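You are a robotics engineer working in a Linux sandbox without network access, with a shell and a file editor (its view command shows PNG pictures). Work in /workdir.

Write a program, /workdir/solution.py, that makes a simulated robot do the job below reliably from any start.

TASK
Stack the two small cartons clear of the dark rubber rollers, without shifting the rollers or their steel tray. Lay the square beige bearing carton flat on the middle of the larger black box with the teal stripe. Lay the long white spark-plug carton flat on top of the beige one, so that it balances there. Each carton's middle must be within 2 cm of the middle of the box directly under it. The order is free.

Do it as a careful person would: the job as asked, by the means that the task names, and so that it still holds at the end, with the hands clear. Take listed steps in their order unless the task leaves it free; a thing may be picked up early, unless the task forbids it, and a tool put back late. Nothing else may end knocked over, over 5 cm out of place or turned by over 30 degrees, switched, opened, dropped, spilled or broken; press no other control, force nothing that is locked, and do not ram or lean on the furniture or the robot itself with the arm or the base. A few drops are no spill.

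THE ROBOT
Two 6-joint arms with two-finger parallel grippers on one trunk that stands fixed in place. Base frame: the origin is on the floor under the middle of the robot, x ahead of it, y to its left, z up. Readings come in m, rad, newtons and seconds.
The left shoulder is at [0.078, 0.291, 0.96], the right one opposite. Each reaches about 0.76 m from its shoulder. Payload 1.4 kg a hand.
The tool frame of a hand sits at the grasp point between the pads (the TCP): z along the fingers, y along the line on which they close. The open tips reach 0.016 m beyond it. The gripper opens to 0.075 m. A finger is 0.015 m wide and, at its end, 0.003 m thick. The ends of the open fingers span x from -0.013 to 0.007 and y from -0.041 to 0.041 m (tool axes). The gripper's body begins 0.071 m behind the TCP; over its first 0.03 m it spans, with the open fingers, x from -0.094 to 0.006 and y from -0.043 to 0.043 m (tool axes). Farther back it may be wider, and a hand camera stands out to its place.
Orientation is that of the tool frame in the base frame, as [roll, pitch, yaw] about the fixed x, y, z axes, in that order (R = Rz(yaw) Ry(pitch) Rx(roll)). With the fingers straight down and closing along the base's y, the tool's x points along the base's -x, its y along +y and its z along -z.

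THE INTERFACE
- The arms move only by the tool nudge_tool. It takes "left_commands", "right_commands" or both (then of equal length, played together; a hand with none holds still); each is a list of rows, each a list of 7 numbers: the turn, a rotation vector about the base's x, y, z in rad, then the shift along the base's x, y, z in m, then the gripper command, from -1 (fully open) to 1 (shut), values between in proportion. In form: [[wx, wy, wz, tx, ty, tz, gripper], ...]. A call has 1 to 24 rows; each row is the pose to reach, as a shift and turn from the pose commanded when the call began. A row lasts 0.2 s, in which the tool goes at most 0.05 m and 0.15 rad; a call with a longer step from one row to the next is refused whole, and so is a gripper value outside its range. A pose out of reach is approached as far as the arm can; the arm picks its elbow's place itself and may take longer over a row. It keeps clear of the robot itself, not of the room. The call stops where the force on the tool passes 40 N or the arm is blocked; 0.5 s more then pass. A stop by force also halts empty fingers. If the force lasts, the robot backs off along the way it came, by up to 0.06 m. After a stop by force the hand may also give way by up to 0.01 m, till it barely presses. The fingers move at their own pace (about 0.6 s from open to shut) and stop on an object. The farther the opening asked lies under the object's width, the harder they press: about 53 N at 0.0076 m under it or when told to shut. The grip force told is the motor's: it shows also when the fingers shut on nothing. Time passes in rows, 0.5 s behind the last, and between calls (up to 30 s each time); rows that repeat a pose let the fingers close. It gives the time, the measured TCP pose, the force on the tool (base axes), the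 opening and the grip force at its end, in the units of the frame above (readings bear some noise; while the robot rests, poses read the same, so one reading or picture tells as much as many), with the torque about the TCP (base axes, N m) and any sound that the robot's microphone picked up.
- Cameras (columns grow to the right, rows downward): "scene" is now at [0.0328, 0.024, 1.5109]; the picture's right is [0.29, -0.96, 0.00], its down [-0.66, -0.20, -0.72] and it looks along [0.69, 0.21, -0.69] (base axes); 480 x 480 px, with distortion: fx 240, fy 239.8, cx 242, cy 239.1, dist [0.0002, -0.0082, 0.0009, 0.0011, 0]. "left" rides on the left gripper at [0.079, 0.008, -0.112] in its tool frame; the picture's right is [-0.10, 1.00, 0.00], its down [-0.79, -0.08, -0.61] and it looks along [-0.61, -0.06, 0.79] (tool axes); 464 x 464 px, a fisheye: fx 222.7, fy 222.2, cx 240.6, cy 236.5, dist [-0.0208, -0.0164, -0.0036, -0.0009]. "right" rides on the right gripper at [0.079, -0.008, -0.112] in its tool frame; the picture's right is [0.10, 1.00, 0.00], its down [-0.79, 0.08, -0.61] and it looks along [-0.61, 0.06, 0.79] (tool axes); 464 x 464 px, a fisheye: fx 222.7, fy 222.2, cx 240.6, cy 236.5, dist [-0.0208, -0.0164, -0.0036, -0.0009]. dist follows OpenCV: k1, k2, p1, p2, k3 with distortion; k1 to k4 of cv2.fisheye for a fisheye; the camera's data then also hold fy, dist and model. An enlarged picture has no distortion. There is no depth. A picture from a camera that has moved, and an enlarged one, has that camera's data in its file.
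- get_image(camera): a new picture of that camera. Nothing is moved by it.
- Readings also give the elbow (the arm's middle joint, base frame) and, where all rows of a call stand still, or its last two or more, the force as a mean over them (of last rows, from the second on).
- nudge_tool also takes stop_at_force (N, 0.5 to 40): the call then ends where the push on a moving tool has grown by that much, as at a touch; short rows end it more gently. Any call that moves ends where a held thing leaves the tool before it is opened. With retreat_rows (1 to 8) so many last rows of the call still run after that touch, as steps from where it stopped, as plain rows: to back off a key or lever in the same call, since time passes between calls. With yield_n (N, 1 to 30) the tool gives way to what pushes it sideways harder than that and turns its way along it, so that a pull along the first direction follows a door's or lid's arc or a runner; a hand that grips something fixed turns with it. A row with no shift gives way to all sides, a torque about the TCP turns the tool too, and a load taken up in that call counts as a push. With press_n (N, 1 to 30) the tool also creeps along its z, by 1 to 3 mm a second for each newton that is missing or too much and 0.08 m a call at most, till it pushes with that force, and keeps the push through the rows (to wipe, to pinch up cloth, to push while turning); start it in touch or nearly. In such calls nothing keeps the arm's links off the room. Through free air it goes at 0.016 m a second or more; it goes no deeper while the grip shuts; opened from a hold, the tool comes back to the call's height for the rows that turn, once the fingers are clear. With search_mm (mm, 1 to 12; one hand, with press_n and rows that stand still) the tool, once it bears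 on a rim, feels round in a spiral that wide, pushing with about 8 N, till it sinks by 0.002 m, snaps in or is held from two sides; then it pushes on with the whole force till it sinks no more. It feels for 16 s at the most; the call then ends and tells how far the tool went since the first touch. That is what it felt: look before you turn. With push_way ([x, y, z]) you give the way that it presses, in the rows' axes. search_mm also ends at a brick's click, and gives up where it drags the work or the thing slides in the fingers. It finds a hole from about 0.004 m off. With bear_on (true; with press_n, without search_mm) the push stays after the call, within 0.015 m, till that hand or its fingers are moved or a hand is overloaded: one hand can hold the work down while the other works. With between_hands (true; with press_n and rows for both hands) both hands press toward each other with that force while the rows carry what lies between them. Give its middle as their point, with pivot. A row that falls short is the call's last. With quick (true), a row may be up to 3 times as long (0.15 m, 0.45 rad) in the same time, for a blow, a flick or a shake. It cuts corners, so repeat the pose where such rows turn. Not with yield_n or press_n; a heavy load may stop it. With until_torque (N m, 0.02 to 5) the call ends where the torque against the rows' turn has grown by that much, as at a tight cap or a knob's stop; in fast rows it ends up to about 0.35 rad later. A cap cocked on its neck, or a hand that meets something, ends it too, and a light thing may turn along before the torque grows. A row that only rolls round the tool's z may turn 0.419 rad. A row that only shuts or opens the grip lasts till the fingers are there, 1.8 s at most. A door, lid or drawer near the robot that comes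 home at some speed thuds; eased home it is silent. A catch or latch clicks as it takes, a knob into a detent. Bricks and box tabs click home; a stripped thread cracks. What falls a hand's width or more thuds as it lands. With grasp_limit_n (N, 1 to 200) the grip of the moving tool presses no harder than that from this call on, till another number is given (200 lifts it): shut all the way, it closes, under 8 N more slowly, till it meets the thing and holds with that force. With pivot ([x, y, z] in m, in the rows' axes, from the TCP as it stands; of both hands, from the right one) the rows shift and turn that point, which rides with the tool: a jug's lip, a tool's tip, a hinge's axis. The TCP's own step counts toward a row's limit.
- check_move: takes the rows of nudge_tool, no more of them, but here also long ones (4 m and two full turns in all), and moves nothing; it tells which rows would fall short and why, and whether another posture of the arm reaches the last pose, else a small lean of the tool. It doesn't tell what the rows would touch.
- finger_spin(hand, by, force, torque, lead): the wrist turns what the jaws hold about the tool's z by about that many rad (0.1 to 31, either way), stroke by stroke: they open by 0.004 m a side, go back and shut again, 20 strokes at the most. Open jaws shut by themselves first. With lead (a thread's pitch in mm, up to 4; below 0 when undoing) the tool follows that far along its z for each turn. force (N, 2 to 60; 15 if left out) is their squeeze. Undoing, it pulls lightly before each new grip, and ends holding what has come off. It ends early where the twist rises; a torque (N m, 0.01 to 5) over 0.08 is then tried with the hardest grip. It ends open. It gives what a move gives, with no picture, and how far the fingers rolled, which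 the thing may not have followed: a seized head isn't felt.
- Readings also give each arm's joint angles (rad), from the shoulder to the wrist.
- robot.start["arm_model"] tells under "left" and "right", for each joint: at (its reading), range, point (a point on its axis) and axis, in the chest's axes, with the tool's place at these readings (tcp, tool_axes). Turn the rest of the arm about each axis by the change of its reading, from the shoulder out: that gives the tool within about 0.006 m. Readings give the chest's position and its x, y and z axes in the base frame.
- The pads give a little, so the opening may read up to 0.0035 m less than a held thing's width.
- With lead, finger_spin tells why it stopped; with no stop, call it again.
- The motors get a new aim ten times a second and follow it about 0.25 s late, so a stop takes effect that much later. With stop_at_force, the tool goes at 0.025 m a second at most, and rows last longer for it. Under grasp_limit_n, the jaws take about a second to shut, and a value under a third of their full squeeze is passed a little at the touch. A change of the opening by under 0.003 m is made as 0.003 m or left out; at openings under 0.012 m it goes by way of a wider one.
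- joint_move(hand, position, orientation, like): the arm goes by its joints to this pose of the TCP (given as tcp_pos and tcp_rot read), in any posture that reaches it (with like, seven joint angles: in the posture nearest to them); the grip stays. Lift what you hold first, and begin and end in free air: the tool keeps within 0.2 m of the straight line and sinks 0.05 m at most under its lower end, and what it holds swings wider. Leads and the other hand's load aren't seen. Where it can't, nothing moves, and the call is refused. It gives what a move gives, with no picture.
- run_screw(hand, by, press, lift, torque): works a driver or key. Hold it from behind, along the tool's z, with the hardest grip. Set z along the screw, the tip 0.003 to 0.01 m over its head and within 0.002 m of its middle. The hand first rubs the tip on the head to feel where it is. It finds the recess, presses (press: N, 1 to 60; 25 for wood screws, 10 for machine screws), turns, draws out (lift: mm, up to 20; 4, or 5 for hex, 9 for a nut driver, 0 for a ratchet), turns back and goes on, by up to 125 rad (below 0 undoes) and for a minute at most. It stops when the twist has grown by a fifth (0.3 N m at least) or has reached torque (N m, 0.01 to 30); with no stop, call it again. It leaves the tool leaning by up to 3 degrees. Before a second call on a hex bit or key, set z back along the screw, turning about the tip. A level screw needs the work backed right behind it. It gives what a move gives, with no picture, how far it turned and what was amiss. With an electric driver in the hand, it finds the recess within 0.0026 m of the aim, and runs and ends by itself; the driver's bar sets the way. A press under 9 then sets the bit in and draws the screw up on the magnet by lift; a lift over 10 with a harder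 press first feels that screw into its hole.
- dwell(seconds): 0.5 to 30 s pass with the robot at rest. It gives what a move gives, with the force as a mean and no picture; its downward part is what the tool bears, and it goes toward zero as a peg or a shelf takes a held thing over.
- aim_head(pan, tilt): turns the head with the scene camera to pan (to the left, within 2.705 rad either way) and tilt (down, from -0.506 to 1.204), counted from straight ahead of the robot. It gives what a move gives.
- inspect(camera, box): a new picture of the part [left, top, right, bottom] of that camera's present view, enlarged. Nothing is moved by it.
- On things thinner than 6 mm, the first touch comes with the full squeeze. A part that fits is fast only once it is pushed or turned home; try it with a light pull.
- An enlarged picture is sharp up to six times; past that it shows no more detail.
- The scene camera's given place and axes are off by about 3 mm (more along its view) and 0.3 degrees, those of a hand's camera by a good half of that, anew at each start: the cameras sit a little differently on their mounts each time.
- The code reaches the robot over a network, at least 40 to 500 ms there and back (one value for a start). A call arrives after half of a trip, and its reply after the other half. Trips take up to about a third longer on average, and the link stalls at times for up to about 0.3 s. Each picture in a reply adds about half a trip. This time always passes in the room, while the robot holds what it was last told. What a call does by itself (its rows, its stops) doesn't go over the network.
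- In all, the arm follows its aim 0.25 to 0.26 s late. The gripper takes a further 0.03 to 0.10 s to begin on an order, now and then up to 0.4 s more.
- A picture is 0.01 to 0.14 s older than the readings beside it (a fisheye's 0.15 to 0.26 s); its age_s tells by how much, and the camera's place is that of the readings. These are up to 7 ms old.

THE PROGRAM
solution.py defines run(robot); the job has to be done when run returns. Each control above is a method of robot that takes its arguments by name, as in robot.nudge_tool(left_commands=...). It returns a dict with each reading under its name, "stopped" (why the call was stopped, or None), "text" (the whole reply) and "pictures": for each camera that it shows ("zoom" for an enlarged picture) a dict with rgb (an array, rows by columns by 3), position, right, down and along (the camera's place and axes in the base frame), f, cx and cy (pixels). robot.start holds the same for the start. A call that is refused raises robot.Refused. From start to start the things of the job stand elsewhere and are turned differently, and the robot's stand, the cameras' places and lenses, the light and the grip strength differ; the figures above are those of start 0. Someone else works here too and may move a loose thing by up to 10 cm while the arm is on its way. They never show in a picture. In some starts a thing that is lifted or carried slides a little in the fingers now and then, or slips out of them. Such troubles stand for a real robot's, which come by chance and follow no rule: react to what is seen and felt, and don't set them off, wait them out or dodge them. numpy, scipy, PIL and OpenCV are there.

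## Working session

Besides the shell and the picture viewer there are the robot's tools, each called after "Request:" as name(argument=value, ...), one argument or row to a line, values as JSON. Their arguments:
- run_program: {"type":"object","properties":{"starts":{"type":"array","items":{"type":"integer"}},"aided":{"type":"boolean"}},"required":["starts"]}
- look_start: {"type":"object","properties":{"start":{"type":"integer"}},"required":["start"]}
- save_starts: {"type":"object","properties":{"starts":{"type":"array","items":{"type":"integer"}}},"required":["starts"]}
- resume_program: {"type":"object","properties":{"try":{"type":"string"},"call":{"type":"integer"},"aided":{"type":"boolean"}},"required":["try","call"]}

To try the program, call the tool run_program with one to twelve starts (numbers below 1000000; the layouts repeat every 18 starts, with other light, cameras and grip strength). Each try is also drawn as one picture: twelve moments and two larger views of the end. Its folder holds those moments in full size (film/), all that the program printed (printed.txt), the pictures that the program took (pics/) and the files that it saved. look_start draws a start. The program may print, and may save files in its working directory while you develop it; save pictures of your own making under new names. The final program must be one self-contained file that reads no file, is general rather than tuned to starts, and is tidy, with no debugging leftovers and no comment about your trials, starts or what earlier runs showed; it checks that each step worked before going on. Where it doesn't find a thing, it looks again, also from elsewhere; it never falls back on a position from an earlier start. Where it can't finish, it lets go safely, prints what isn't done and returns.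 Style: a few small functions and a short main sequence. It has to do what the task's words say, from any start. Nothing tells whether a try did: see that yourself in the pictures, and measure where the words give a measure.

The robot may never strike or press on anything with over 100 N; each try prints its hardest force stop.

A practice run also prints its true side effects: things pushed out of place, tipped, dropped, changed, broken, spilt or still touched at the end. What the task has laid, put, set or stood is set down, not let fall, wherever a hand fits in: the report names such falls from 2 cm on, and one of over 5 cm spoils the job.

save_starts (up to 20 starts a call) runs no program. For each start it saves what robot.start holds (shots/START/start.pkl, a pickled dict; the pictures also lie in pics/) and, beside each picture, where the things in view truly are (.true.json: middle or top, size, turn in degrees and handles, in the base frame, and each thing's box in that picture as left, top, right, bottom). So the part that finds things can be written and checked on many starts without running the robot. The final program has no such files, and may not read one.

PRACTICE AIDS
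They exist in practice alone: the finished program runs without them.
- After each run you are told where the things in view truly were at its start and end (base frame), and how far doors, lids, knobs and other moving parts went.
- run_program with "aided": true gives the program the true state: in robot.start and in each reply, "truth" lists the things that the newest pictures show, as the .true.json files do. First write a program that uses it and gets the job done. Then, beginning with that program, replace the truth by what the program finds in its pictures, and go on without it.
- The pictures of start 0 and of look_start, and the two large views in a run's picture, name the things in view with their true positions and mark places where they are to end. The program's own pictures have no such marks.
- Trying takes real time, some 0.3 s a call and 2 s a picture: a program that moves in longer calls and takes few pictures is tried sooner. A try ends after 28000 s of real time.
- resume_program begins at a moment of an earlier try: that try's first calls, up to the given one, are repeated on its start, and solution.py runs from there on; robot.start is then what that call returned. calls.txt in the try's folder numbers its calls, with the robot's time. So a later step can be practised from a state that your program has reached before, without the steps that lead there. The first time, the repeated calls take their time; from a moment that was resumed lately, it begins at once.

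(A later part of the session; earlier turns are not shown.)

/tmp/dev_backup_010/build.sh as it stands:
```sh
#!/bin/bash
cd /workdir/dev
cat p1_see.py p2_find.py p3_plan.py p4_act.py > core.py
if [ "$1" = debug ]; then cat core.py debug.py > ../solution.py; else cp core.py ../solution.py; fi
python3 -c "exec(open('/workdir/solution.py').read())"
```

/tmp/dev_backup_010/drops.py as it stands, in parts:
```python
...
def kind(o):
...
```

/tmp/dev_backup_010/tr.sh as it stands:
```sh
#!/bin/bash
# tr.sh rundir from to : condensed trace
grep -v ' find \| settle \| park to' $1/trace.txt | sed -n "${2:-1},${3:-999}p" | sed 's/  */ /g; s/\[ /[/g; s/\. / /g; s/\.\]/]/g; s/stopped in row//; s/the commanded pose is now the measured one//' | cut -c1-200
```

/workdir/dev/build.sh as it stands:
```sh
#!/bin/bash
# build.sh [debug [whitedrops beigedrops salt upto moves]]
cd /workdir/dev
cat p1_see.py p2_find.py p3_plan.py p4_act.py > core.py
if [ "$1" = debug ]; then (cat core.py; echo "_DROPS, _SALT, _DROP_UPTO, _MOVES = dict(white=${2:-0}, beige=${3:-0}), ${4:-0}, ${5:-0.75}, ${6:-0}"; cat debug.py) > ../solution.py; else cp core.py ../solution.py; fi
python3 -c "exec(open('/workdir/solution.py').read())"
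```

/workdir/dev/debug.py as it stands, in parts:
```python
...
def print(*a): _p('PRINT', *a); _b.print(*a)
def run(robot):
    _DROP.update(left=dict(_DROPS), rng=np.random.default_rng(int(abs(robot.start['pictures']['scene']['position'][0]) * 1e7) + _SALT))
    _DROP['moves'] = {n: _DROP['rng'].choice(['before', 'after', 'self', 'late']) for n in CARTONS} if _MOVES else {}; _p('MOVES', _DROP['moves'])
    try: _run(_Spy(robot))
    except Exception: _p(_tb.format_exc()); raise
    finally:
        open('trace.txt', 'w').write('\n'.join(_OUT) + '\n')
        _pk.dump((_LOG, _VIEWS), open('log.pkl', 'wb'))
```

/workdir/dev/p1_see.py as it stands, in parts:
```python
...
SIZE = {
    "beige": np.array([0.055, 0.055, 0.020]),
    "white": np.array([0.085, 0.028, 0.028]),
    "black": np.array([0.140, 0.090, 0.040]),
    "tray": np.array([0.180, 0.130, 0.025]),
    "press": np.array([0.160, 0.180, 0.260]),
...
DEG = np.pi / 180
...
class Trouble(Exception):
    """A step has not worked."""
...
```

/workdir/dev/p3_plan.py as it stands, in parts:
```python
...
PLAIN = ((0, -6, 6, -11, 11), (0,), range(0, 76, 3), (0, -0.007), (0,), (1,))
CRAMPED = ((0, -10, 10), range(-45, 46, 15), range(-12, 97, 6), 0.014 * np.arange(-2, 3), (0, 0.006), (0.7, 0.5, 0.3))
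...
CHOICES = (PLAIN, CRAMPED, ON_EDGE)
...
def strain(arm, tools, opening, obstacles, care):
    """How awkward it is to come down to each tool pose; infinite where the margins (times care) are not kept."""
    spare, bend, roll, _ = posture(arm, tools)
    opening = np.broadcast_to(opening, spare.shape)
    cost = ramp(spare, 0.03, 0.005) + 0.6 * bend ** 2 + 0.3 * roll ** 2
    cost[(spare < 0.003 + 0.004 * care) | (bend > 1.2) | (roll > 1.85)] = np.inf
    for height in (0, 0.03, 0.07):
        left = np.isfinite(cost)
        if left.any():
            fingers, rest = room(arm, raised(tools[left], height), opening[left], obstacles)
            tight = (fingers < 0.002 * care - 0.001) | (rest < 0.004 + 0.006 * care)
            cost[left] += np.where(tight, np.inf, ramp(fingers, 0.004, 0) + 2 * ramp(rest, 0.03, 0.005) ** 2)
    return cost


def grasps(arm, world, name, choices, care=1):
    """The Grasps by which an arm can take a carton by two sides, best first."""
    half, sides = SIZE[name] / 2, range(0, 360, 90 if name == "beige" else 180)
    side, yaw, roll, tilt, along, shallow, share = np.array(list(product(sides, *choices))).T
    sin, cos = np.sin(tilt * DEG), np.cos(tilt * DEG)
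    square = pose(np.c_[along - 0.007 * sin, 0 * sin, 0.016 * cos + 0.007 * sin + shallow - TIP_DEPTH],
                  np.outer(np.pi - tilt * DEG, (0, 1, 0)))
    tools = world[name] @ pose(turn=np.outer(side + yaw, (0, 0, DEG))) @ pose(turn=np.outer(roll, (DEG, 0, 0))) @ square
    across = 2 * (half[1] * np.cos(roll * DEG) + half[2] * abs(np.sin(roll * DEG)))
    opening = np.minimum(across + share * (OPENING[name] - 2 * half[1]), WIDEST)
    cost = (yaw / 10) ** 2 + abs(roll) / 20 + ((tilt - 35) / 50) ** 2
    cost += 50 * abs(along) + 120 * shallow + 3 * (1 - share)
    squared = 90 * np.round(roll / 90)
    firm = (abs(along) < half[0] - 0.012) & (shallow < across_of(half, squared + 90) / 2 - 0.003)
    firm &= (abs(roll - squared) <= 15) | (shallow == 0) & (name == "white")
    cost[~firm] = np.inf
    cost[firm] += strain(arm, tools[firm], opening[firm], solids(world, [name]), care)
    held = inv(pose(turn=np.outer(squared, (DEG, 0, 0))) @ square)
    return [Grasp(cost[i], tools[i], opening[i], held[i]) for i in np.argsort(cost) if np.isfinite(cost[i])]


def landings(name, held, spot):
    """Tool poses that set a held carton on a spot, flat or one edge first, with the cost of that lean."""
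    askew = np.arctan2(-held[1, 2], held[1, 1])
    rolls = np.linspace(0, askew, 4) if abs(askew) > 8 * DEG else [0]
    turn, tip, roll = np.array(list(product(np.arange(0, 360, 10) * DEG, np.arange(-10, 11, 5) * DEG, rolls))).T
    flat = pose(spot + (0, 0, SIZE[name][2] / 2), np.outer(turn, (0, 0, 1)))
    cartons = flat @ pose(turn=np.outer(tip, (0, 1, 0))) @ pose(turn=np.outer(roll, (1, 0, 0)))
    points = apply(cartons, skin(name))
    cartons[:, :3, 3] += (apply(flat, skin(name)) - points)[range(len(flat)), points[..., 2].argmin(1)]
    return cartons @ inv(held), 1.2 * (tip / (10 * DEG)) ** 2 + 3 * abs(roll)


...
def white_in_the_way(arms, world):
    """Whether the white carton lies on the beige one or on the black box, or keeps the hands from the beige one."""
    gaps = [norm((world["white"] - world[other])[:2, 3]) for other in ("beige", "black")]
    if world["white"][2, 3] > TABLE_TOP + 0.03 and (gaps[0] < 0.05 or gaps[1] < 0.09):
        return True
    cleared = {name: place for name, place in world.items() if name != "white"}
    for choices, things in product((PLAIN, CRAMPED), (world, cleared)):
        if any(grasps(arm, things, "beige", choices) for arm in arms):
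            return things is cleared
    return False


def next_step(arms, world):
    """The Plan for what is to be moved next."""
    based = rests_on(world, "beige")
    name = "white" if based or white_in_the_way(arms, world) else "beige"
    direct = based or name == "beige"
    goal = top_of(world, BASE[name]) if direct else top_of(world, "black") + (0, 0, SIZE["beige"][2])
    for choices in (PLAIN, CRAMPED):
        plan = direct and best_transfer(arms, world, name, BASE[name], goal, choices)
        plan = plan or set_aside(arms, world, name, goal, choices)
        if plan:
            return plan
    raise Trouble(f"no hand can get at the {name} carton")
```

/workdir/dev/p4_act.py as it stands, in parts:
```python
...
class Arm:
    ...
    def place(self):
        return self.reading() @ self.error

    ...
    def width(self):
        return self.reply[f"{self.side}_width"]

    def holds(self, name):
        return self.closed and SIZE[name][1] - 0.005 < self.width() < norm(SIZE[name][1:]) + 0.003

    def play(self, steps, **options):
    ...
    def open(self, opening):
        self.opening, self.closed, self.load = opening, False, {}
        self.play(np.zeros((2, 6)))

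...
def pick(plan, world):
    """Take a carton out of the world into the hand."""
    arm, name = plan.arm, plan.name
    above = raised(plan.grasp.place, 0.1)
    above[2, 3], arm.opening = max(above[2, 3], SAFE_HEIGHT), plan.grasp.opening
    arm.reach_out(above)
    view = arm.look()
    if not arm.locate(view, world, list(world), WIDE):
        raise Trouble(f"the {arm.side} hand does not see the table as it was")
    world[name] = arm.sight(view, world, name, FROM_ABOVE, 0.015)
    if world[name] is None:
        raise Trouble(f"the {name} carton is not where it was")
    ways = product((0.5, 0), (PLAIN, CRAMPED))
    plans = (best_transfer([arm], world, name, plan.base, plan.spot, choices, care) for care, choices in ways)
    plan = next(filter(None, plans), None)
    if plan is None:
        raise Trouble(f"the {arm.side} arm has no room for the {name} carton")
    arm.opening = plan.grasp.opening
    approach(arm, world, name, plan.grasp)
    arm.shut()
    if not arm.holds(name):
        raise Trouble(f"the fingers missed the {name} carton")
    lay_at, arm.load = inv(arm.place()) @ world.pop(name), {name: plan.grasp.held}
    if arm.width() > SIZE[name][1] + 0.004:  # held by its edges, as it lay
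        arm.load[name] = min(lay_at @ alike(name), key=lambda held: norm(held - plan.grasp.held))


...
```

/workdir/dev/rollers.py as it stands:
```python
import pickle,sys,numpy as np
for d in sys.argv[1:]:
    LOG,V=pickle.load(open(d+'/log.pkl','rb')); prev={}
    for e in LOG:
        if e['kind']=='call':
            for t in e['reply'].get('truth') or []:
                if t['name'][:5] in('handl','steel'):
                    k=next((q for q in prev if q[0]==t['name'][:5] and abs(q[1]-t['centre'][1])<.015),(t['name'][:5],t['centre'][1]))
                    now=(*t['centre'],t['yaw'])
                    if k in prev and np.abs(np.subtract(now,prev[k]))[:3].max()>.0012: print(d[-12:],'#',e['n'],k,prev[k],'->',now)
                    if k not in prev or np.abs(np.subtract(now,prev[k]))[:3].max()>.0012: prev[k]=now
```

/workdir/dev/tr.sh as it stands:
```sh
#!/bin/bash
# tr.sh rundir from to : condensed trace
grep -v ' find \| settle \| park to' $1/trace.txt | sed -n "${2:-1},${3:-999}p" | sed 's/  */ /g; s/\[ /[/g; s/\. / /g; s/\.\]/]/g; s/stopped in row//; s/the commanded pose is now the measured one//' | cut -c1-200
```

```bash
cd /workdir/dev; python3 - <<'EOF'
def sub(path, old, new):
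    s = open(path).read(); assert s.count(old) == 1, (path, old, s.count(old)); open(path, 'w').write(s.replace(old, new))
sub('p3_plan.py', """    squared = 90 * np.round(roll / 90)
    firm = (abs(along) < half[0] - 0.012) & (shallow < across_of(half, squared + 90) / 2 - 0.003)
""", """    squared = 90 * np.round(roll / 90)
    firm = (abs(along) < half[0] - 0.012) & (shallow < half[1] - 0.007)
""")
sub('p3_plan.py', "half[1] * np.cos(roll * DEG) +", "half[1] * abs(np.cos(roll * DEG)) +")
sub('p3_plan.py', "| (bend > 1.2) | (roll > 1.85)] = np.inf", "| (bend > 1.2) | (roll > 1.85) | (abs(tools[:, 2, 1]) > 0.9)] = np.inf")
sub('p3_plan.py', "    askew = np.arctan2(-held[1, 2], held[1, 1])\n", "    askew = np.clip(np.arctan2(-held[1, 2], held[1, 1]), -60 * DEG, 60 * DEG)  # any steeper, it might stay on edge\n")
sub('p3_plan.py', "in product((PLAIN, CRAMPED), (world, cleared))", "in product(CHOICES, (world, cleared))")
sub('p3_plan.py', "    for choices in (PLAIN, CRAMPED):\n", "    for choices in CHOICES:\n")
sub('p4_act.py', "ways = product((0.5, 0), (PLAIN, CRAMPED))", "ways = product((0.5, 0), CHOICES)")
sub('p4_act.py', """        return self.closed and SIZE[name][1] - 0.005 < self.width() < norm(SIZE[name][1:]) + 0.003
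""", """        if name not in self.load:
            return False
        across = SIZE[name][abs(self.load[name][1, :3]).argmax()]
        return across - 0.005 < self.width() < norm(SIZE[name][1:]) + 0.003
""")
sub('p4_act.py', """    if not arm.holds(name):
        raise Trouble(f"the fingers missed the {name} carton")
    lay_at, arm.load = inv(arm.place()) @ world.pop(name), {name: plan.grasp.held}
""", """    lay_at, arm.load = inv(arm.place()) @ world.pop(name), {name: plan.grasp.held}
    if not arm.holds(name):
        raise Trouble(f"the fingers missed the {name} carton")
""")
sub('debug.py', "int(abs(robot.start['pictures']['scene']['position'][0]) * 1e7)", "int(abs(robot.start.get('pictures', {}).get('scene', {'position': [0]})['position'][0]) * 1e7)")
EOF
./build.sh debug; cp old/solution_v022_clean.py ../solution.py; awk 'length>120{print FILENAME": "FNR": "length}' p1_see.py p2_find.py p3_plan.py p4_act.py; cat t_drop.py; cat t_plan.py | head -40; ./tr.sh ../runs/021_start13 24 60 | cut -c1-170
```

```text
import pickle,sys,time
from core import *
from drops import kind
from t_plan import solve
from collections import Counter,defaultdict
D=[o for o in pickle.load(open('drops.pkl','rb')) if o['name']==sys.argv[1]][::int(sys.argv[2])]
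res=defaultdict(Counter); T=[]
for o in D:
    w=dict(o['world'])
    for c in CARTONS: w[c]=upright(c,w[c])
    t=time.time(); r=solve(w); T.append(time.time()-t)
    res[kind(o)]['STUCK' if r and r[-1] in('STUCK','LOOP') else len(r)]+=1
    if len(sys.argv)>3 and sys.argv[3] in kind(o): print(o['s'],kind(o),*r)
for k,v in res.items(): print(k,dict(v))
print('time',np.mean(T),max(T))
import sys,time
from core import *
from drops import LAY
np.set_printoptions(precision=3,suppress=True,linewidth=200)
class A:
    def __init__(s,side): s.side=side; s.error=np.eye(4)
def solve(W,verbose=True):
    arms=[A('left'),A('right')]; W=dict(W); out=[]
    for k in range(6):
        if all(rests_on(W,n) for n in CARTONS): return out
        try: p=next_step(arms,W)
        except Trouble as t: return out+['STUCK']
        T=p.grasp.place
        out.append(f"{p.arm.side[0]}:{p.name[:2]}>{p.base[:2]}({p.grasp.cost:.1f},hd{np.degrees(np.arctan2(-T[0,1],T[1,1])):.0f},tl{np.degrees(np.arccos(-T[2,2])):.0f},ro{np.degrees(np.arcsin(T[2,1])):.0f},op{p.grasp.opening*1000:.0f})")
        W[p.name]=levelled(p.landing@p.grasp.held,p.spot+[0,0,SIZE[p.name][2]/2])
    return out+['LOOP']
if __name__=='__main__':
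    for i in range(18):
        t=time.time(); print(i,*solve(LAY[i]),f'{time.time()-t:.1f}s')
 40s #24 l carry to [625.2 -20.4 899.7] hd -11 tl 49 x1 off [-6 4.1 -24 ] 3.1 lag -21 w 56.0 F [0.2 0.6 -3 ]
 truth beari [633 -14 864] -7/22 brake [652 136 820] 98/0 spark [537 -40 850] 0/0
 v5 check_hold beige 0.62 d [1.8 0.6 1.4] [0.4 0 2.9]
 v5 locate all 0.44 d [-1.2 -2 0.7] [0.2 0.1 -0.2]
 43s #27 l carry to [626.9 33.6 879.1] hd -14 tl 54 x1 off [-0.3 -1.2 4.6] 0.7 lag -16 w 56.0 F [5.4 -4.4 -1.9]
 44s #28 l carry to [625.3 34.3 888.6] hd -14 tl 54 x1 off [0.1 0.2 -0.7] 0.5 lag -17 w 56.0 F [3.3 -1.1 -1.3]
 truth beari [641 33 880] -10/14 brake [652 136 820] 98/0 spark [537 -40 850] 0/0
 v6 check_hold beige 0.64 d [0.4 0.3 -0.1] [-0.6 0 0.8]
 v6 locate all 0.46 d [2 0.7 0.4] [-0.3 -0.1 -0.1]
 INJECTED DROP row 3
 53s #31 l carry to [626.9 88.2 891.4] hd -17 tl 59 x1 off [2.6 -1 7.1] 1.1 lag 0 w 0.0 F [2.4 -0.8 -0.9]
 truth beari [635 39 827] 0/90 brake [652 136 820] 98/0 spark [537 -40 850] 0/0
PRINT Looking again: the beige carton is no longer in the hand.
 truth beari [635 39 827] 0/90 brake [652 136 820] 98/0 spark [537 -40 850] 0/0
 stack False beige 0.00 white 0.43 loose 0.86
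 71s #41 l hand_views to [330 130 1000] hd -14 tl 29 x1 off [-6.1 3.4 -1.8] 1.6 lag -2 w 74.9 F [-3.2 2.6 -2 ]
 74s #42 l hand_views to [532.7 104.6 960 ] hd -14 tl 28 x1 off [2.9 -4.1 5 ] 1.3 lag 3 w 74.9 F [-8.7 3 -1.9]
 truth beari [635 39 827] 0/90 brake [652 136 820] 98/0 spark [537 -40 850] 0/0
 v9 locate all 0.47 d [0.5 -1.6 1.1] [0.1 -0.1 -0.5]
 84s #48 r hand_views to [330 -170 1000] hd 14 tl 29 x1 off [-5.8 -0.3 -0.8] 0.9 lag -1 w 74.9 F [-1.1 -1.1 -0.1]
 86s #49 r hand_views to [499.6 -23.3 960 ] hd 14 tl 28 x1 off [2.7 0.3 3.8] 0.9 lag 3 w 74.9 F [-6.1 -4.2 -1.9]
 truth beari [635 39 827] 0/90 brake [652 136 820] 98/0 spark [537 -40 850] 0/0
 v10 locate all 0.41 d [-5.7 -4.9 10.1] [-0.8 2 -2.6]
 TUMBLED v[8, 9, 10] beige 0.64 [629.8 37 828.4] [3.6 88 -86.2]
 103s #55 l hand_views to [330 130 1000] hd -14 tl 29 x1 off [-6 3.4 -2.1] 1.3 lag -2 w 74.9 F [-1.7 1.6 -2.1]
 106s #56 l hand_views to [463.4 -2.5 960 ] hd -14 tl 28 x1 off [1.3 -0.4 4.6] 1.1 lag 2 w 74.9 F [-5.2 4.1 -2.5]
 truth beari [635 39 827] 0/90 brake [652 136 820] 98/0 spark [537 -40 850] 0/0
 v11 locate all 0.52 d [-1.6 1.1 -0.1] [0.3 -0 1 ]
 116s #62 r hand_views to [330 -170 1000] hd 14 tl 29 x1 off [-3.9 -2.1 -1 ] 0.9 lag -1 w 74.9 F [0.9 -0.5 0.1]
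 118s #63 r hand_views to [463.4 -82.5 960 ] hd 14 tl 28 x1 off [-0.4 -0.1 3.5] 0.8 lag 2 w 74.9 F [-4.5 -3.4 -2.7]
 truth beari [635 39 827] 0/90 brake [652 136 820] 98/0 spark [537 -40 850] 0/0
 v12 locate all 0.45 d [0.5 -3.7 -0.7] [-0.8 -0.2 -0.1]
 TUMBLED v[8, 11, 12] white 0.70 [527.3 -42.1 854.8] [179.2 -2 1.2]
WORLD black [649.9 134.1 820 ] tray [566.5 -41.3 812.5] beige [629.7 37 828.5] [4 88 -86] white [529.9 -42.3 851.3] [179 -2 1]
PRINT Looking again: no hand can get at the beige carton.
 truth beari [635 39 827] 0/90 brake [652 136 820] 98/0 spark [537 -40 850] 0/0
 stack False beige 0.00 white 0.43 loose 0.86
```

```bash
cd /workdir/dev; export OMP_NUM_THREADS=1; (timeout 550 python3 t_plan.py > /tmp/plan.txt 2>&1 &) ; python3 - <<'EOF'
import pickle
from drops import kind
from collections import Counter
D=pickle.load(open('drops.pkl','rb'))
for n in ('beige','white'): print(n,Counter(kind(o) for o in D if o['name']==n))
EOF
timeout 520 python3 t_drop.py beige 5 edge 2>&1 | cut -c1-230 | tail -45; cat /tmp/plan.txt | cut -c1-200
```

```text
beige Counter({'black flat': 81, 'gap flat': 43, 'gap lean<60': 34, 'gap steep': 21, 'rollers lean<30': 9, 'gap lean<30': 7, 'rollers lean<60': 6, 'rim lean<30': 6, 'rollers flat': 5, 'rim lean<60': 3, 'rim flat': 1})
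white Counter({'gap flat': 105, 'black flat': 44, 'rollers rolled': 43, 'gap pitched': 8, 'gap both': 7, 'gap rolled': 5, 'black pitched': 3, 'rim rolled': 1})
rollers lean<30 {2: 3}
black flat {2: 12, 1: 4}
gap flat {2: 9}
gap lean<60 {2: 8, 3: 2}
gap steep {2: 3}
rollers flat {2: 1}
rollers lean<60 {2: 2}
time 1.448682340708646 4.37638783454895
0 l:be>bl(2.4,hd-10,tl49,ro-4,op75) l:wh>be(0.2,hd-0,tl39,ro0,op56) 0.2s
1 l:be>bl(1.7,hd-10,tl46,ro-4,op75) l:wh>be(0.1,hd-0,tl33,ro0,op56) 0.2s
2 r:be>bl(1.9,hd-0,tl40,ro0,op75) l:wh>be(0.4,hd-0,tl51,ro0,op56) 0.2s
3 r:wh>ta(0.1,hd-0,tl33,ro0,op56) r:be>bl(1.8,hd-0,tl49,ro0,op75) r:wh>be(0.3,hd10,tl63,ro0,op56) 0.4s
4 l:be>bl(2.4,hd-10,tl49,ro-4,op75) l:wh>be(0.2,hd-0,tl39,ro0,op56) 0.1s
5 l:be>bl(2.7,hd-10,tl46,ro-4,op75) l:wh>be(0.2,hd-0,tl42,ro0,op56) 0.1s
6 r:wh>ta(0.1,hd-0,tl33,ro0,op56) r:be>bl(1.8,hd-0,tl49,ro0,op75) r:wh>be(0.2,hd10,tl57,ro0,op56) 0.4s
7 l:be>bl(2.2,hd-6,tl52,ro-2,op75) l:wh>be(0.2,hd-0,tl39,ro0,op56) 0.1s
8 l:be>bl(2.2,hd-6,tl52,ro-2,op75) r:wh>be(0.2,hd-0,tl45,ro0,op56) 0.1s
9 r:be>bl(1.9,hd-0,tl40,ro0,op75) l:wh>be(0.4,hd-0,tl51,ro0,op56) 0.1s
10 l:be>bl(2.4,hd-10,tl49,ro-4,op75) l:wh>be(0.2,hd-0,tl39,ro0,op56) 0.1s
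11 r:be>bl(1.9,hd6,tl37,ro2,op75) r:wh>be(0.2,hd-0,tl45,ro0,op56) 0.1s
12 l:be>bl(1.7,hd-10,tl46,ro-4,op75) l:wh>be(0.1,hd-0,tl30,ro0,op56) 0.1s
13 l:be>bl(2.7,hd-10,tl46,ro-4,op75) l:wh>be(0.2,hd-0,tl42,ro0,op56) 0.2s
14 l:be>bl(2.4,hd-10,tl49,ro-4,op75) l:wh>be(0.2,hd-0,tl39,ro0,op56) 0.2s
15 r:be>bl(1.9,hd6,tl37,ro2,op75) r:wh>be(0.3,hd-0,tl54,ro0,op56) 0.2s
16 r:wh>ta(0.1,hd-0,tl36,ro0,op56) r:be>bl(1.8,hd-0,tl49,ro0,op75) r:wh>be(0.4,hd40,tl66,ro0,op56) 0.5s
17 l:be>bl(2.2,hd-6,tl52,ro-2,op75) l:wh>be(0.2,hd-0,tl39,ro0,op56) 0.1s
```

```bash
cd /workdir/dev; sed -n 31,42p ../runs/021_start13/calls.txt; ./build.sh debug; export OMP_NUM_THREADS=1; nohup python3 t_drop.py beige 1 steep > /tmp/drop_beige.txt 2>&1 &
```

```text
31 53.0 s nudge_tool
32 53.9 s nudge_tool
33 54.0 s get_image
34 56.1 s nudge_tool
35 57.8 s nudge_tool
36 60.6 s nudge_tool
37 62.8 s nudge_tool
38 63.9 s aim_head
39 64.0 s get_image
40 65.1 s inspect
41 71.2 s nudge_tool
42 73.6 s nudge_tool
```

Request:
resume_program(
  try="021_start13",
  call=37,
  aided=true,
)

```text
start 13: the program ran to its end; ended at 316 s after 144 calls; force stops 0; side effects: none; picture: runs/027_start13/film.png
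truly, at the start (base frame, m): bearing box middle [0.643, -0.022, 0.842], turned 0.0 degrees; brake shoe box middle [0.652, 0.136, 0.82], turned 98.0 degrees; spark plug box middle [0.537, -0.04, 0.85], turned 0.0 degrees; blast air valve middle [0.338, 0.43, 0.935], turned to -0.0 degrees (shut 0.0, open 90.0); handlebar grip middle [0.57, -0.077, 0.819], turned 0.0 degrees; handlebar grip middle [0.57, -0.04, 0.819], turned 0.0 degrees; steel parts tray middle [0.57, -0.04, 0.812], turned 0.0 degrees; handlebar grip middle [0.57, -0.003, 0.819], turned 0.0 degrees; filter press door middle [0.724, 0.087, 0.934], turned to 0.0 degrees (shut 0.0, open 110.0)
truly, at the end (base frame, m): bearing box middle [0.652, 0.142, 0.85], turned -41.0 degrees; brake shoe box middle [0.652, 0.136, 0.82], turned 98.0 degrees; spark plug box middle [0.652, 0.144, 0.874], turned -19.0 degrees
truly, parts that move: blast air valve turns from 0 (shut) to 90 (open) degrees: -0 at the start, -0 to -0 on the way, -0 at the end; filter press door turns from 0 (shut) to 110 (open) degrees: 0 at the start, 0 to 0 on the way, 0 at the end; filter press key slides from 0 (shut) to 4 (open) mm: -0 at the start, -0 to -0 on the way, -0 at the end; filter press ram slides from 0 (shut) to 155 (open) mm: 0 at the start, 0 to 0 on the way, 0 at the end; waste oil bucket handle turns from 93 (shut) to -93 (open) degrees: 93 at the start, 93 to 93 on the way, 93 at the end
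Looking again: the beige carton is not where it was.
Both cartons are stacked on the black box.
```

```bash
cd /workdir/dev; cp old/solution_v022_clean.py ../solution.py; python3 rollers.py ../runs/027_start13; ./tr.sh ../runs/027_start13 1 100 | sed 's/brake.*//' | cut -c1-150; grep -v '^[0-9]' /tmp/drop_beige.txt; grep -c . /tmp/drop_beige.txt
```

```text
MOVES {}
 truth beari [635 39 827] 0/90 
 stack False beige 0.00 white 0.43 loose 0.85
WORLD black [649.9 134.1 820 ] tray [566.5 -41.3 812.5] beige [628.7 53.9 846 ] [-179 0 0] white [533.4 -42.5 850 ] [179 0 0]
STEP ('left', 'beige', array([649.9, 134.1, 840 ])) black cost 0.8 open 75 rel [180 0 0] left err [0 0 0] [0 0 0] right err [0 0 0] [0 0 0]
 72s #4 l pick to [330 130 1000] hd -14 tl 29 x1 off [-5 3.2 -2.3] 1.6 lag -2 w 74.9 F [-0.7 0.7 -0.8]
 74s #5 l pick to [585.6 54.6 960 ] hd 1 tl 45 x1 off [0.7 -5.3 7 ] 1.3 lag 5 w 74.9 F [-1.5 0.1 0.1]
 truth beari [635 39 827] 0/90 
 v2 locate all 0.45 d [-3.3 5.6 7.4] [-0.1 1.2 -3.3]
 v2 sight beige 0.32 d [-16.5 -0.6 1.5] [-0.1 0.3 0.1]
PRINT Looking again: the beige carton is not where it was.
 truth beari [635 39 827] 0/90 
 stack False beige 0.00 white 0.43 loose 0.86
 91s #14 l hand_views to [330 130 1000] hd -14 tl 29 x1 off [-6.8 3.1 -1.7] 1.3 lag -2 w 74.9 F [-1.7 2.7 -1.7]
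 94s #15 l hand_views to [531.3 105.2 960 ] hd -14 tl 28 x1 off [2.4 -3.8 4.1] 1.3 lag 2 w 74.9 F [-6.3 1.9 -2.1]
 truth beari [635 39 827] 0/90 
 v5 locate all 0.47 d [-3.9 0.3 -3.8] [0.3 1.4 -0.3]
 104s #21 r hand_views to [330 -170 1000] hd 14 tl 29 x1 off [-4.3 0.3 -1.6] 1.0 lag -2 w 74.9 F [-1.4 -2.3 -1.1]
 106s #22 r hand_views to [499.7 -23.4 960 ] hd 14 tl 28 x1 off [1.8 -0.1 5.9] 1.2 lag 4 w 74.9 F [-6.1 -5.3 -3 ]
 truth beari [635 39 827] 0/90 
 v6 locate all 0.42 d [-3.8 -5.6 10.4] [-1 1.2 -2.7]
 TUMBLED v[4, 5, 6] beige 0.64 [629.4 37.1 829.2] [15.4 87.7 -74.2]
 124s #28 l hand_views to [330 130 1000] hd -14 tl 29 x1 off [-5.5 3.3 -1.8] 1.1 lag -2 w 74.9 F [-2 2.2 -2.1]
 127s #29 l hand_views to [456.3 2.9 960 ] hd -14 tl 28 x1 off [2.9 -1.7 5.6] 1.0 lag 4 w 74.9 F [-5.5 5 -3 ]
 truth beari [635 39 827] 0/90 
 v7 locate all 0.53 d [1.8 -0.5 2 ] [0.1 -1.6 0.4]
 137s #35 r hand_views to [330 -170 1000] hd 14 tl 29 x1 off [-5 -2 -1.9] 0.6 lag -2 w 74.9 F [-2.4 -2.5 -1.7]
 139s #36 r hand_views to [463.4 -82.5 960 ] hd 14 tl 28 x1 off [1.3 0.7 2.5] 0.5 lag 1 w 74.9 F [-6.8 -4.7 -2.4]
 truth beari [635 39 827] 0/90 
 v8 locate all 0.45 d [-2.4 -1 -1.1] [-0.4 0.7 0.1]
 TUMBLED v[4, 7, 8] white 0.71 [529.2 -42.5 852.9] [179.4 -1.3 1 ]
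WORLD black [649.9 134.1 820 ] tray [566.5 -41.3 812.5] beige [629.8 37.2 828.7] [15 88 -74] white [530.8 -42.6 850.8] [179 -1 1]
STEP ('left', 'beige', array([649.9, 134.1, 840 ])) black cost 7.2 open 40 rel [-90 0 0] left err [5.7 -5 -5.4] [-0.3 -1 3.2] right err [6 7 -9] [1.4 
 158s #42 l pick to [330 130 1000] hd -14 tl 29 x1 off [-5.6 2.2 -1.4] 1.2 lag -2 w 45.1 F [-3.5 3.4 -4.2]
 161s #43 l pick to [581.4 39.7 960 ] hd -0 tl 47 x1 off [0.3 -3.8 5.3] 1.0 lag 4 w 38.8 F [-6.1 3.9 -1.6]
 truth beari [635 39 827] 0/90 
 v9 locate all 0.53 d [1.1 0.3 3.9] [-0.5 0 -0.2]
 v9 sight beige 0.77 d [-1.8 0 -2.2] [0 -0.1 0.7]
 166s #46 l approach to [597.2 35.7 935.2] hd 0 tl 50 x1 off [0.5 -1 4.1] 0.3 lag 8 w 38.8 F [-0.9 0.3 1.4]
 167s #47 l approach to [602.4 35.9 920.5] hd 0 tl 50 x1 off [1.2 1 0.1] 0.6 lag 8 w 38.8 F [0 -1.2 2.1]
 168s #48 l approach to [605.7 36 911.2] hd 0 tl 50 x1 off [-0.7 0.5 -2.5] 0.4 lag 6 w 38.8 F [-0.5 0.1 1.1]
 truth beari [635 39 827] 0/90 
 v10 sight beige 0.76 d [0.3 0.6 0.7] [0.2 -0 -0.9]
 171s #51 l approach to [613.1 36.3 889.8] hd 0 tl 50 x1 off [-2.7 1.2 -3.4] 1.1 lag 2 w 38.8 F [-6.1 3 -0.1]
 172s #52 l approach to [616.7 36.4 879.7] hd 0 tl 50 x1 off [4.2 -1 8.3] 1.5 lag 11 w 38.8 F [-2.2 0.7 1.2]
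 173s #53 l approach to [616.6 36.4 879.8] hd 0 tl 50 x1 off [0.9 -0.1 -1.3] 0.3 lag 9 w 38.8 F [-3 1.8 0.7]
 truth beari [635 39 827] 0/90 
 v11 sight beige 0.69 d [0.2 0.7 0.5] [0.4 -0.2 -0.8]
 177s #56 l approach to [623.1 36.7 862.3] hd 0 tl 50 x1 off [-4.3 1 -5.8] 1.2 lag 3 w 38.8 F [-6.9 3.5 -0.1]
 shut 0.0199 8.9
 182s #58 l carry to [602.2 35.8 939.1] hd 0 tl 50 x1 off [-2.5 4.8 -23.8] 2.7 lag -19 w 19.9 F [-0.5 1 -2.4]
 truth beari [613 46 883] 0/92 
 v12 check_hold beige 0.72 d [1.9 1.7 0.4] [-0.4 -0 1.7]
 v12 locate all 0.45 d [-0 -2 -0.7] [0.1 -0.1 -0.1]
 186s #61 l carry to [605 66.6 926.4] hd -17 tl 58 x1 off [0.9 -0.9 4.2] 1.3 lag -15 w 19.9 F [5.7 -3.2 -1 ]
 truth beari [625 73 906] -19/114 
 v13 check_hold beige 0.73 d [0.2 -0.7 0.1] [0.1 0 -0.1]
 v13 locate all 0.49 d [3.9 1 -0.1] [0.1 -0 0.1]
 190s #64 l carry to [597.6 110.3 924.7] hd -40 tl 65 x1 off [-1.2 -3.3 0.2] 1.0 lag -15 w 19.9 F [5.3 -4.1 -1.8]
 truth beari [621 116 908] -39/140 
 v14 check_hold beige 0.73 d [0.9 0.4 0.9] [0.4 0 0.3]
 v14 locate all 0.49 d [6.4 1.1 0.2] [0.3 0 0.1]
 v14 sight black 0.68 d [0.3 1.3 0.5] [0.3 0.1 -0.6]
 194s #67 l lay to [628.5 128.2 905.6] hd -40 tl 65 x1 off [-3.4 1 8.6] 0.4 lag -6 w 19.9 F [-3.7 1.5 0.2]
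 195s #68 l lay to [633.3 130.5 901.5] hd -40 tl 65 x1 off [-0.5 0.8 -0.3] 0.4 lag -6 w 19.9 F [-4.6 0.7 0 ]
 truth beari [657 147 883] -40/140 
 v15 check_hold beige 0.71 d [-0.5 0 -0.1] [-0 0 -0.3]
 v15 locate all 0.43 d [0.1 -0.7 0.6] [-0.1 0.2 -0 ]
 v15 sight black 0.68 d [0.3 0.8 0.2] [0.2 0.3 -1.3]
 198s #71 l lay to [634.3 130.4 890.1] hd -40 tl 65 x1 off [0.9 0.1 0.2] 0.5 lag -6 w 19.9 F [-2.1 0.5 0.2]
 STOPPED  3 (left hand): the force on the tool changed by as much as was asked; the commanded pose now lies on the row's line, as far along as the too
 sink [-1.4 -0.1 -5 ] F [-2.1 0.5 0.2] [-0.3 -0.4 -1.1]
 203s #74 l lay to [596.3 112.3 918.9] hd -41 tl 65 x1 off [3.8 1.3 -1.3] 0.6 lag -0 w 74.9 F [3.3 -0.8 -2.4]
 stack False beige 0.00 white 0.28 loose 0.86
 218s #81 l hand_views to [330 130 1000] hd -14 tl 29 x1 off [-5 3 -1.6] 1.1 lag -2 w 74.9 F [-1.3 2 -1.4]
 221s #82 l hand_views to [463.4 -2.5 960 ] hd -14 tl 28 x1 off [1.9 -1.5 4.3] 1.0 lag 3 w 74.9 F [-5.4 4.3 -1.6]
 v18 locate all 0.51 d [-10.5 1.5 -0.6] [0.1 -0.2 0 ]
 231s #88 r hand_views to [330 -170 1000] hd 14 tl 29 x1 off [-5 -1.4 -2 ] 0.7 lag -2 w 74.9 F [-2.8 -0.7 -0.9]
 233s #89 r hand_views to [463.4 -82.5 960 ] hd 14 tl 28 x1 off [2.8 -0.7 3.8] 0.9 lag 2 w 74.9 F [-4.1 -3.6 -1.4]
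 v19 locate all 0.44 d [0.4 0.8 -1.8] [0 0.1 0 ]
 TUMBLED v[17, 18, 19] white 0.73 [531 -42.7 851.8] [179.6 -1.2 0.7]
WORLD black [649.8 134.2 820 ] tray [566.1 -41.2 812.5] beige [649.3 140.1 850 ] [-132 0 0] white [531.8 -42.8 850.8] [180 -1 1]
STEP ('left', 'white', array([649.3, 140.1, 860 ])) beige cost 0.3 open 56 rel [180 0 0] left err [5.1 -4.8 -5.4] [-0.3 -0.9 3.2] right err [5.7 6.1 -
 250s #95 l pick to [330 130 1000] hd -14 tl 29 x1 off [-5.6 1.6 -1.4] 1.0 lag -2 w 57.0 F [0.5 1.3 0 ]
 252s #96 l pick to [492.1 -41 961.6] hd -0 tl 44 x1 off [2.4 0.4 4.2] 0.7 lag 3 w 57.0 F [-4.4 5.6 -2.1]
 v20 locate all 0.57 d [0.2 -1.7 0.5] [-0.2 0.5 0.2]
 v20 sight white 0.82 d [0.4 0.1 0.5] [0 -0.1 -0.3]
 256s #99 l approach to [500.3 -41.3 937.7] hd -1 tl 44 x1 off [0 -2.1 5.7] 0.7 lag 8 w 57.0 F [0.1 -0.2 1.9]
 258s #100 l approach to [504.3 -41.5 926.3] hd -1 tl 44 x1 off [-2.1 -0.1 -1.5] 0.5 lag 7 w 57.0 F [2.1 -2.4 1.2]
 259s #101 l approach to [507.5 -41.7 917.1] hd -1 tl 44 x1 off [1.1 -0.2 -0.9] 0.1 lag 6 w 57.0 F [-0.6 0.2 1.5]
 v21 sight white 0.69 d [-0.9 -2.4 0.5] [-0 0.1 0.3]
 261s #104 l approach to [514.4 -42 897.4] hd -1 tl 44 x1 off [0.5 -1.7 2.8] 0.2 lag 9 w 57.0 F [-0.8 -0.2 1.3]
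 262s #105 l approach to [517.1 -42.1 889.6] hd -1 tl 44 x1 off [-0.8 0.2 -1 ] 0.2 lag 8 w 57.0 F [0.2 -1.2 2.1]
 v22 sight white 0.64 d [-0.9 0.5 -1.1] [-0 0.1 -0.1]
 267s #108 l approach to [521.6 -42.4 871.9] hd -1 tl 44 x1 off [-0.6 1.4 -1.1] 0.3 lag 7 w 57.0 F [-2.6 1.5 1.1]
 269s #109 l approach to [523.9 -42.5 862.5] hd -1 tl 44 x1 off [-1.5 1.6 -3.5] 0.6 lag 3 w 57.0 F [-2.8 4.2 1.4]
 shut 0.0273 13.7
 274s #111 l carry to [516.5 -42.8 909 ] hd -1 tl 44 x1 off [-1.9 4.9 -19.3] 2.4 lag -16 w 27.3 F [0.8 0.8 -2.5]
 v23 check_hold white 0.54 d [3.2 -0.3 1.5] [-0.7 -0 -0.5]
 v23 locate all 0.48 d [-0.7 -2.3 -1.2] [-0.1 -0.5 -0.4]
rollers lean<30 {2: 8, 3: 1}
rollers flat {2: 5}
gap flat {2: 43}
black flat {1: 23, 2: 58}
rollers lean<60 {2: 6}
rim lean<60 {2: 3}
gap steep {2: 21}
rim lean<30 {2: 5, 3: 1}
gap lean<60 {2: 31, 3: 3}
gap lean<30 {2: 6, 3: 1}
rim flat {2: 1}
time 1.3657438335595307 4.635912895202637
33
```

```bash
cd /workdir/dev; for f in p1_see p2_find p3_plan p4_act; do cp $f.py old/${f}_v023.py; done; ./build.sh debug 0 1 1 0.6 0
```

```text
(no output)
```

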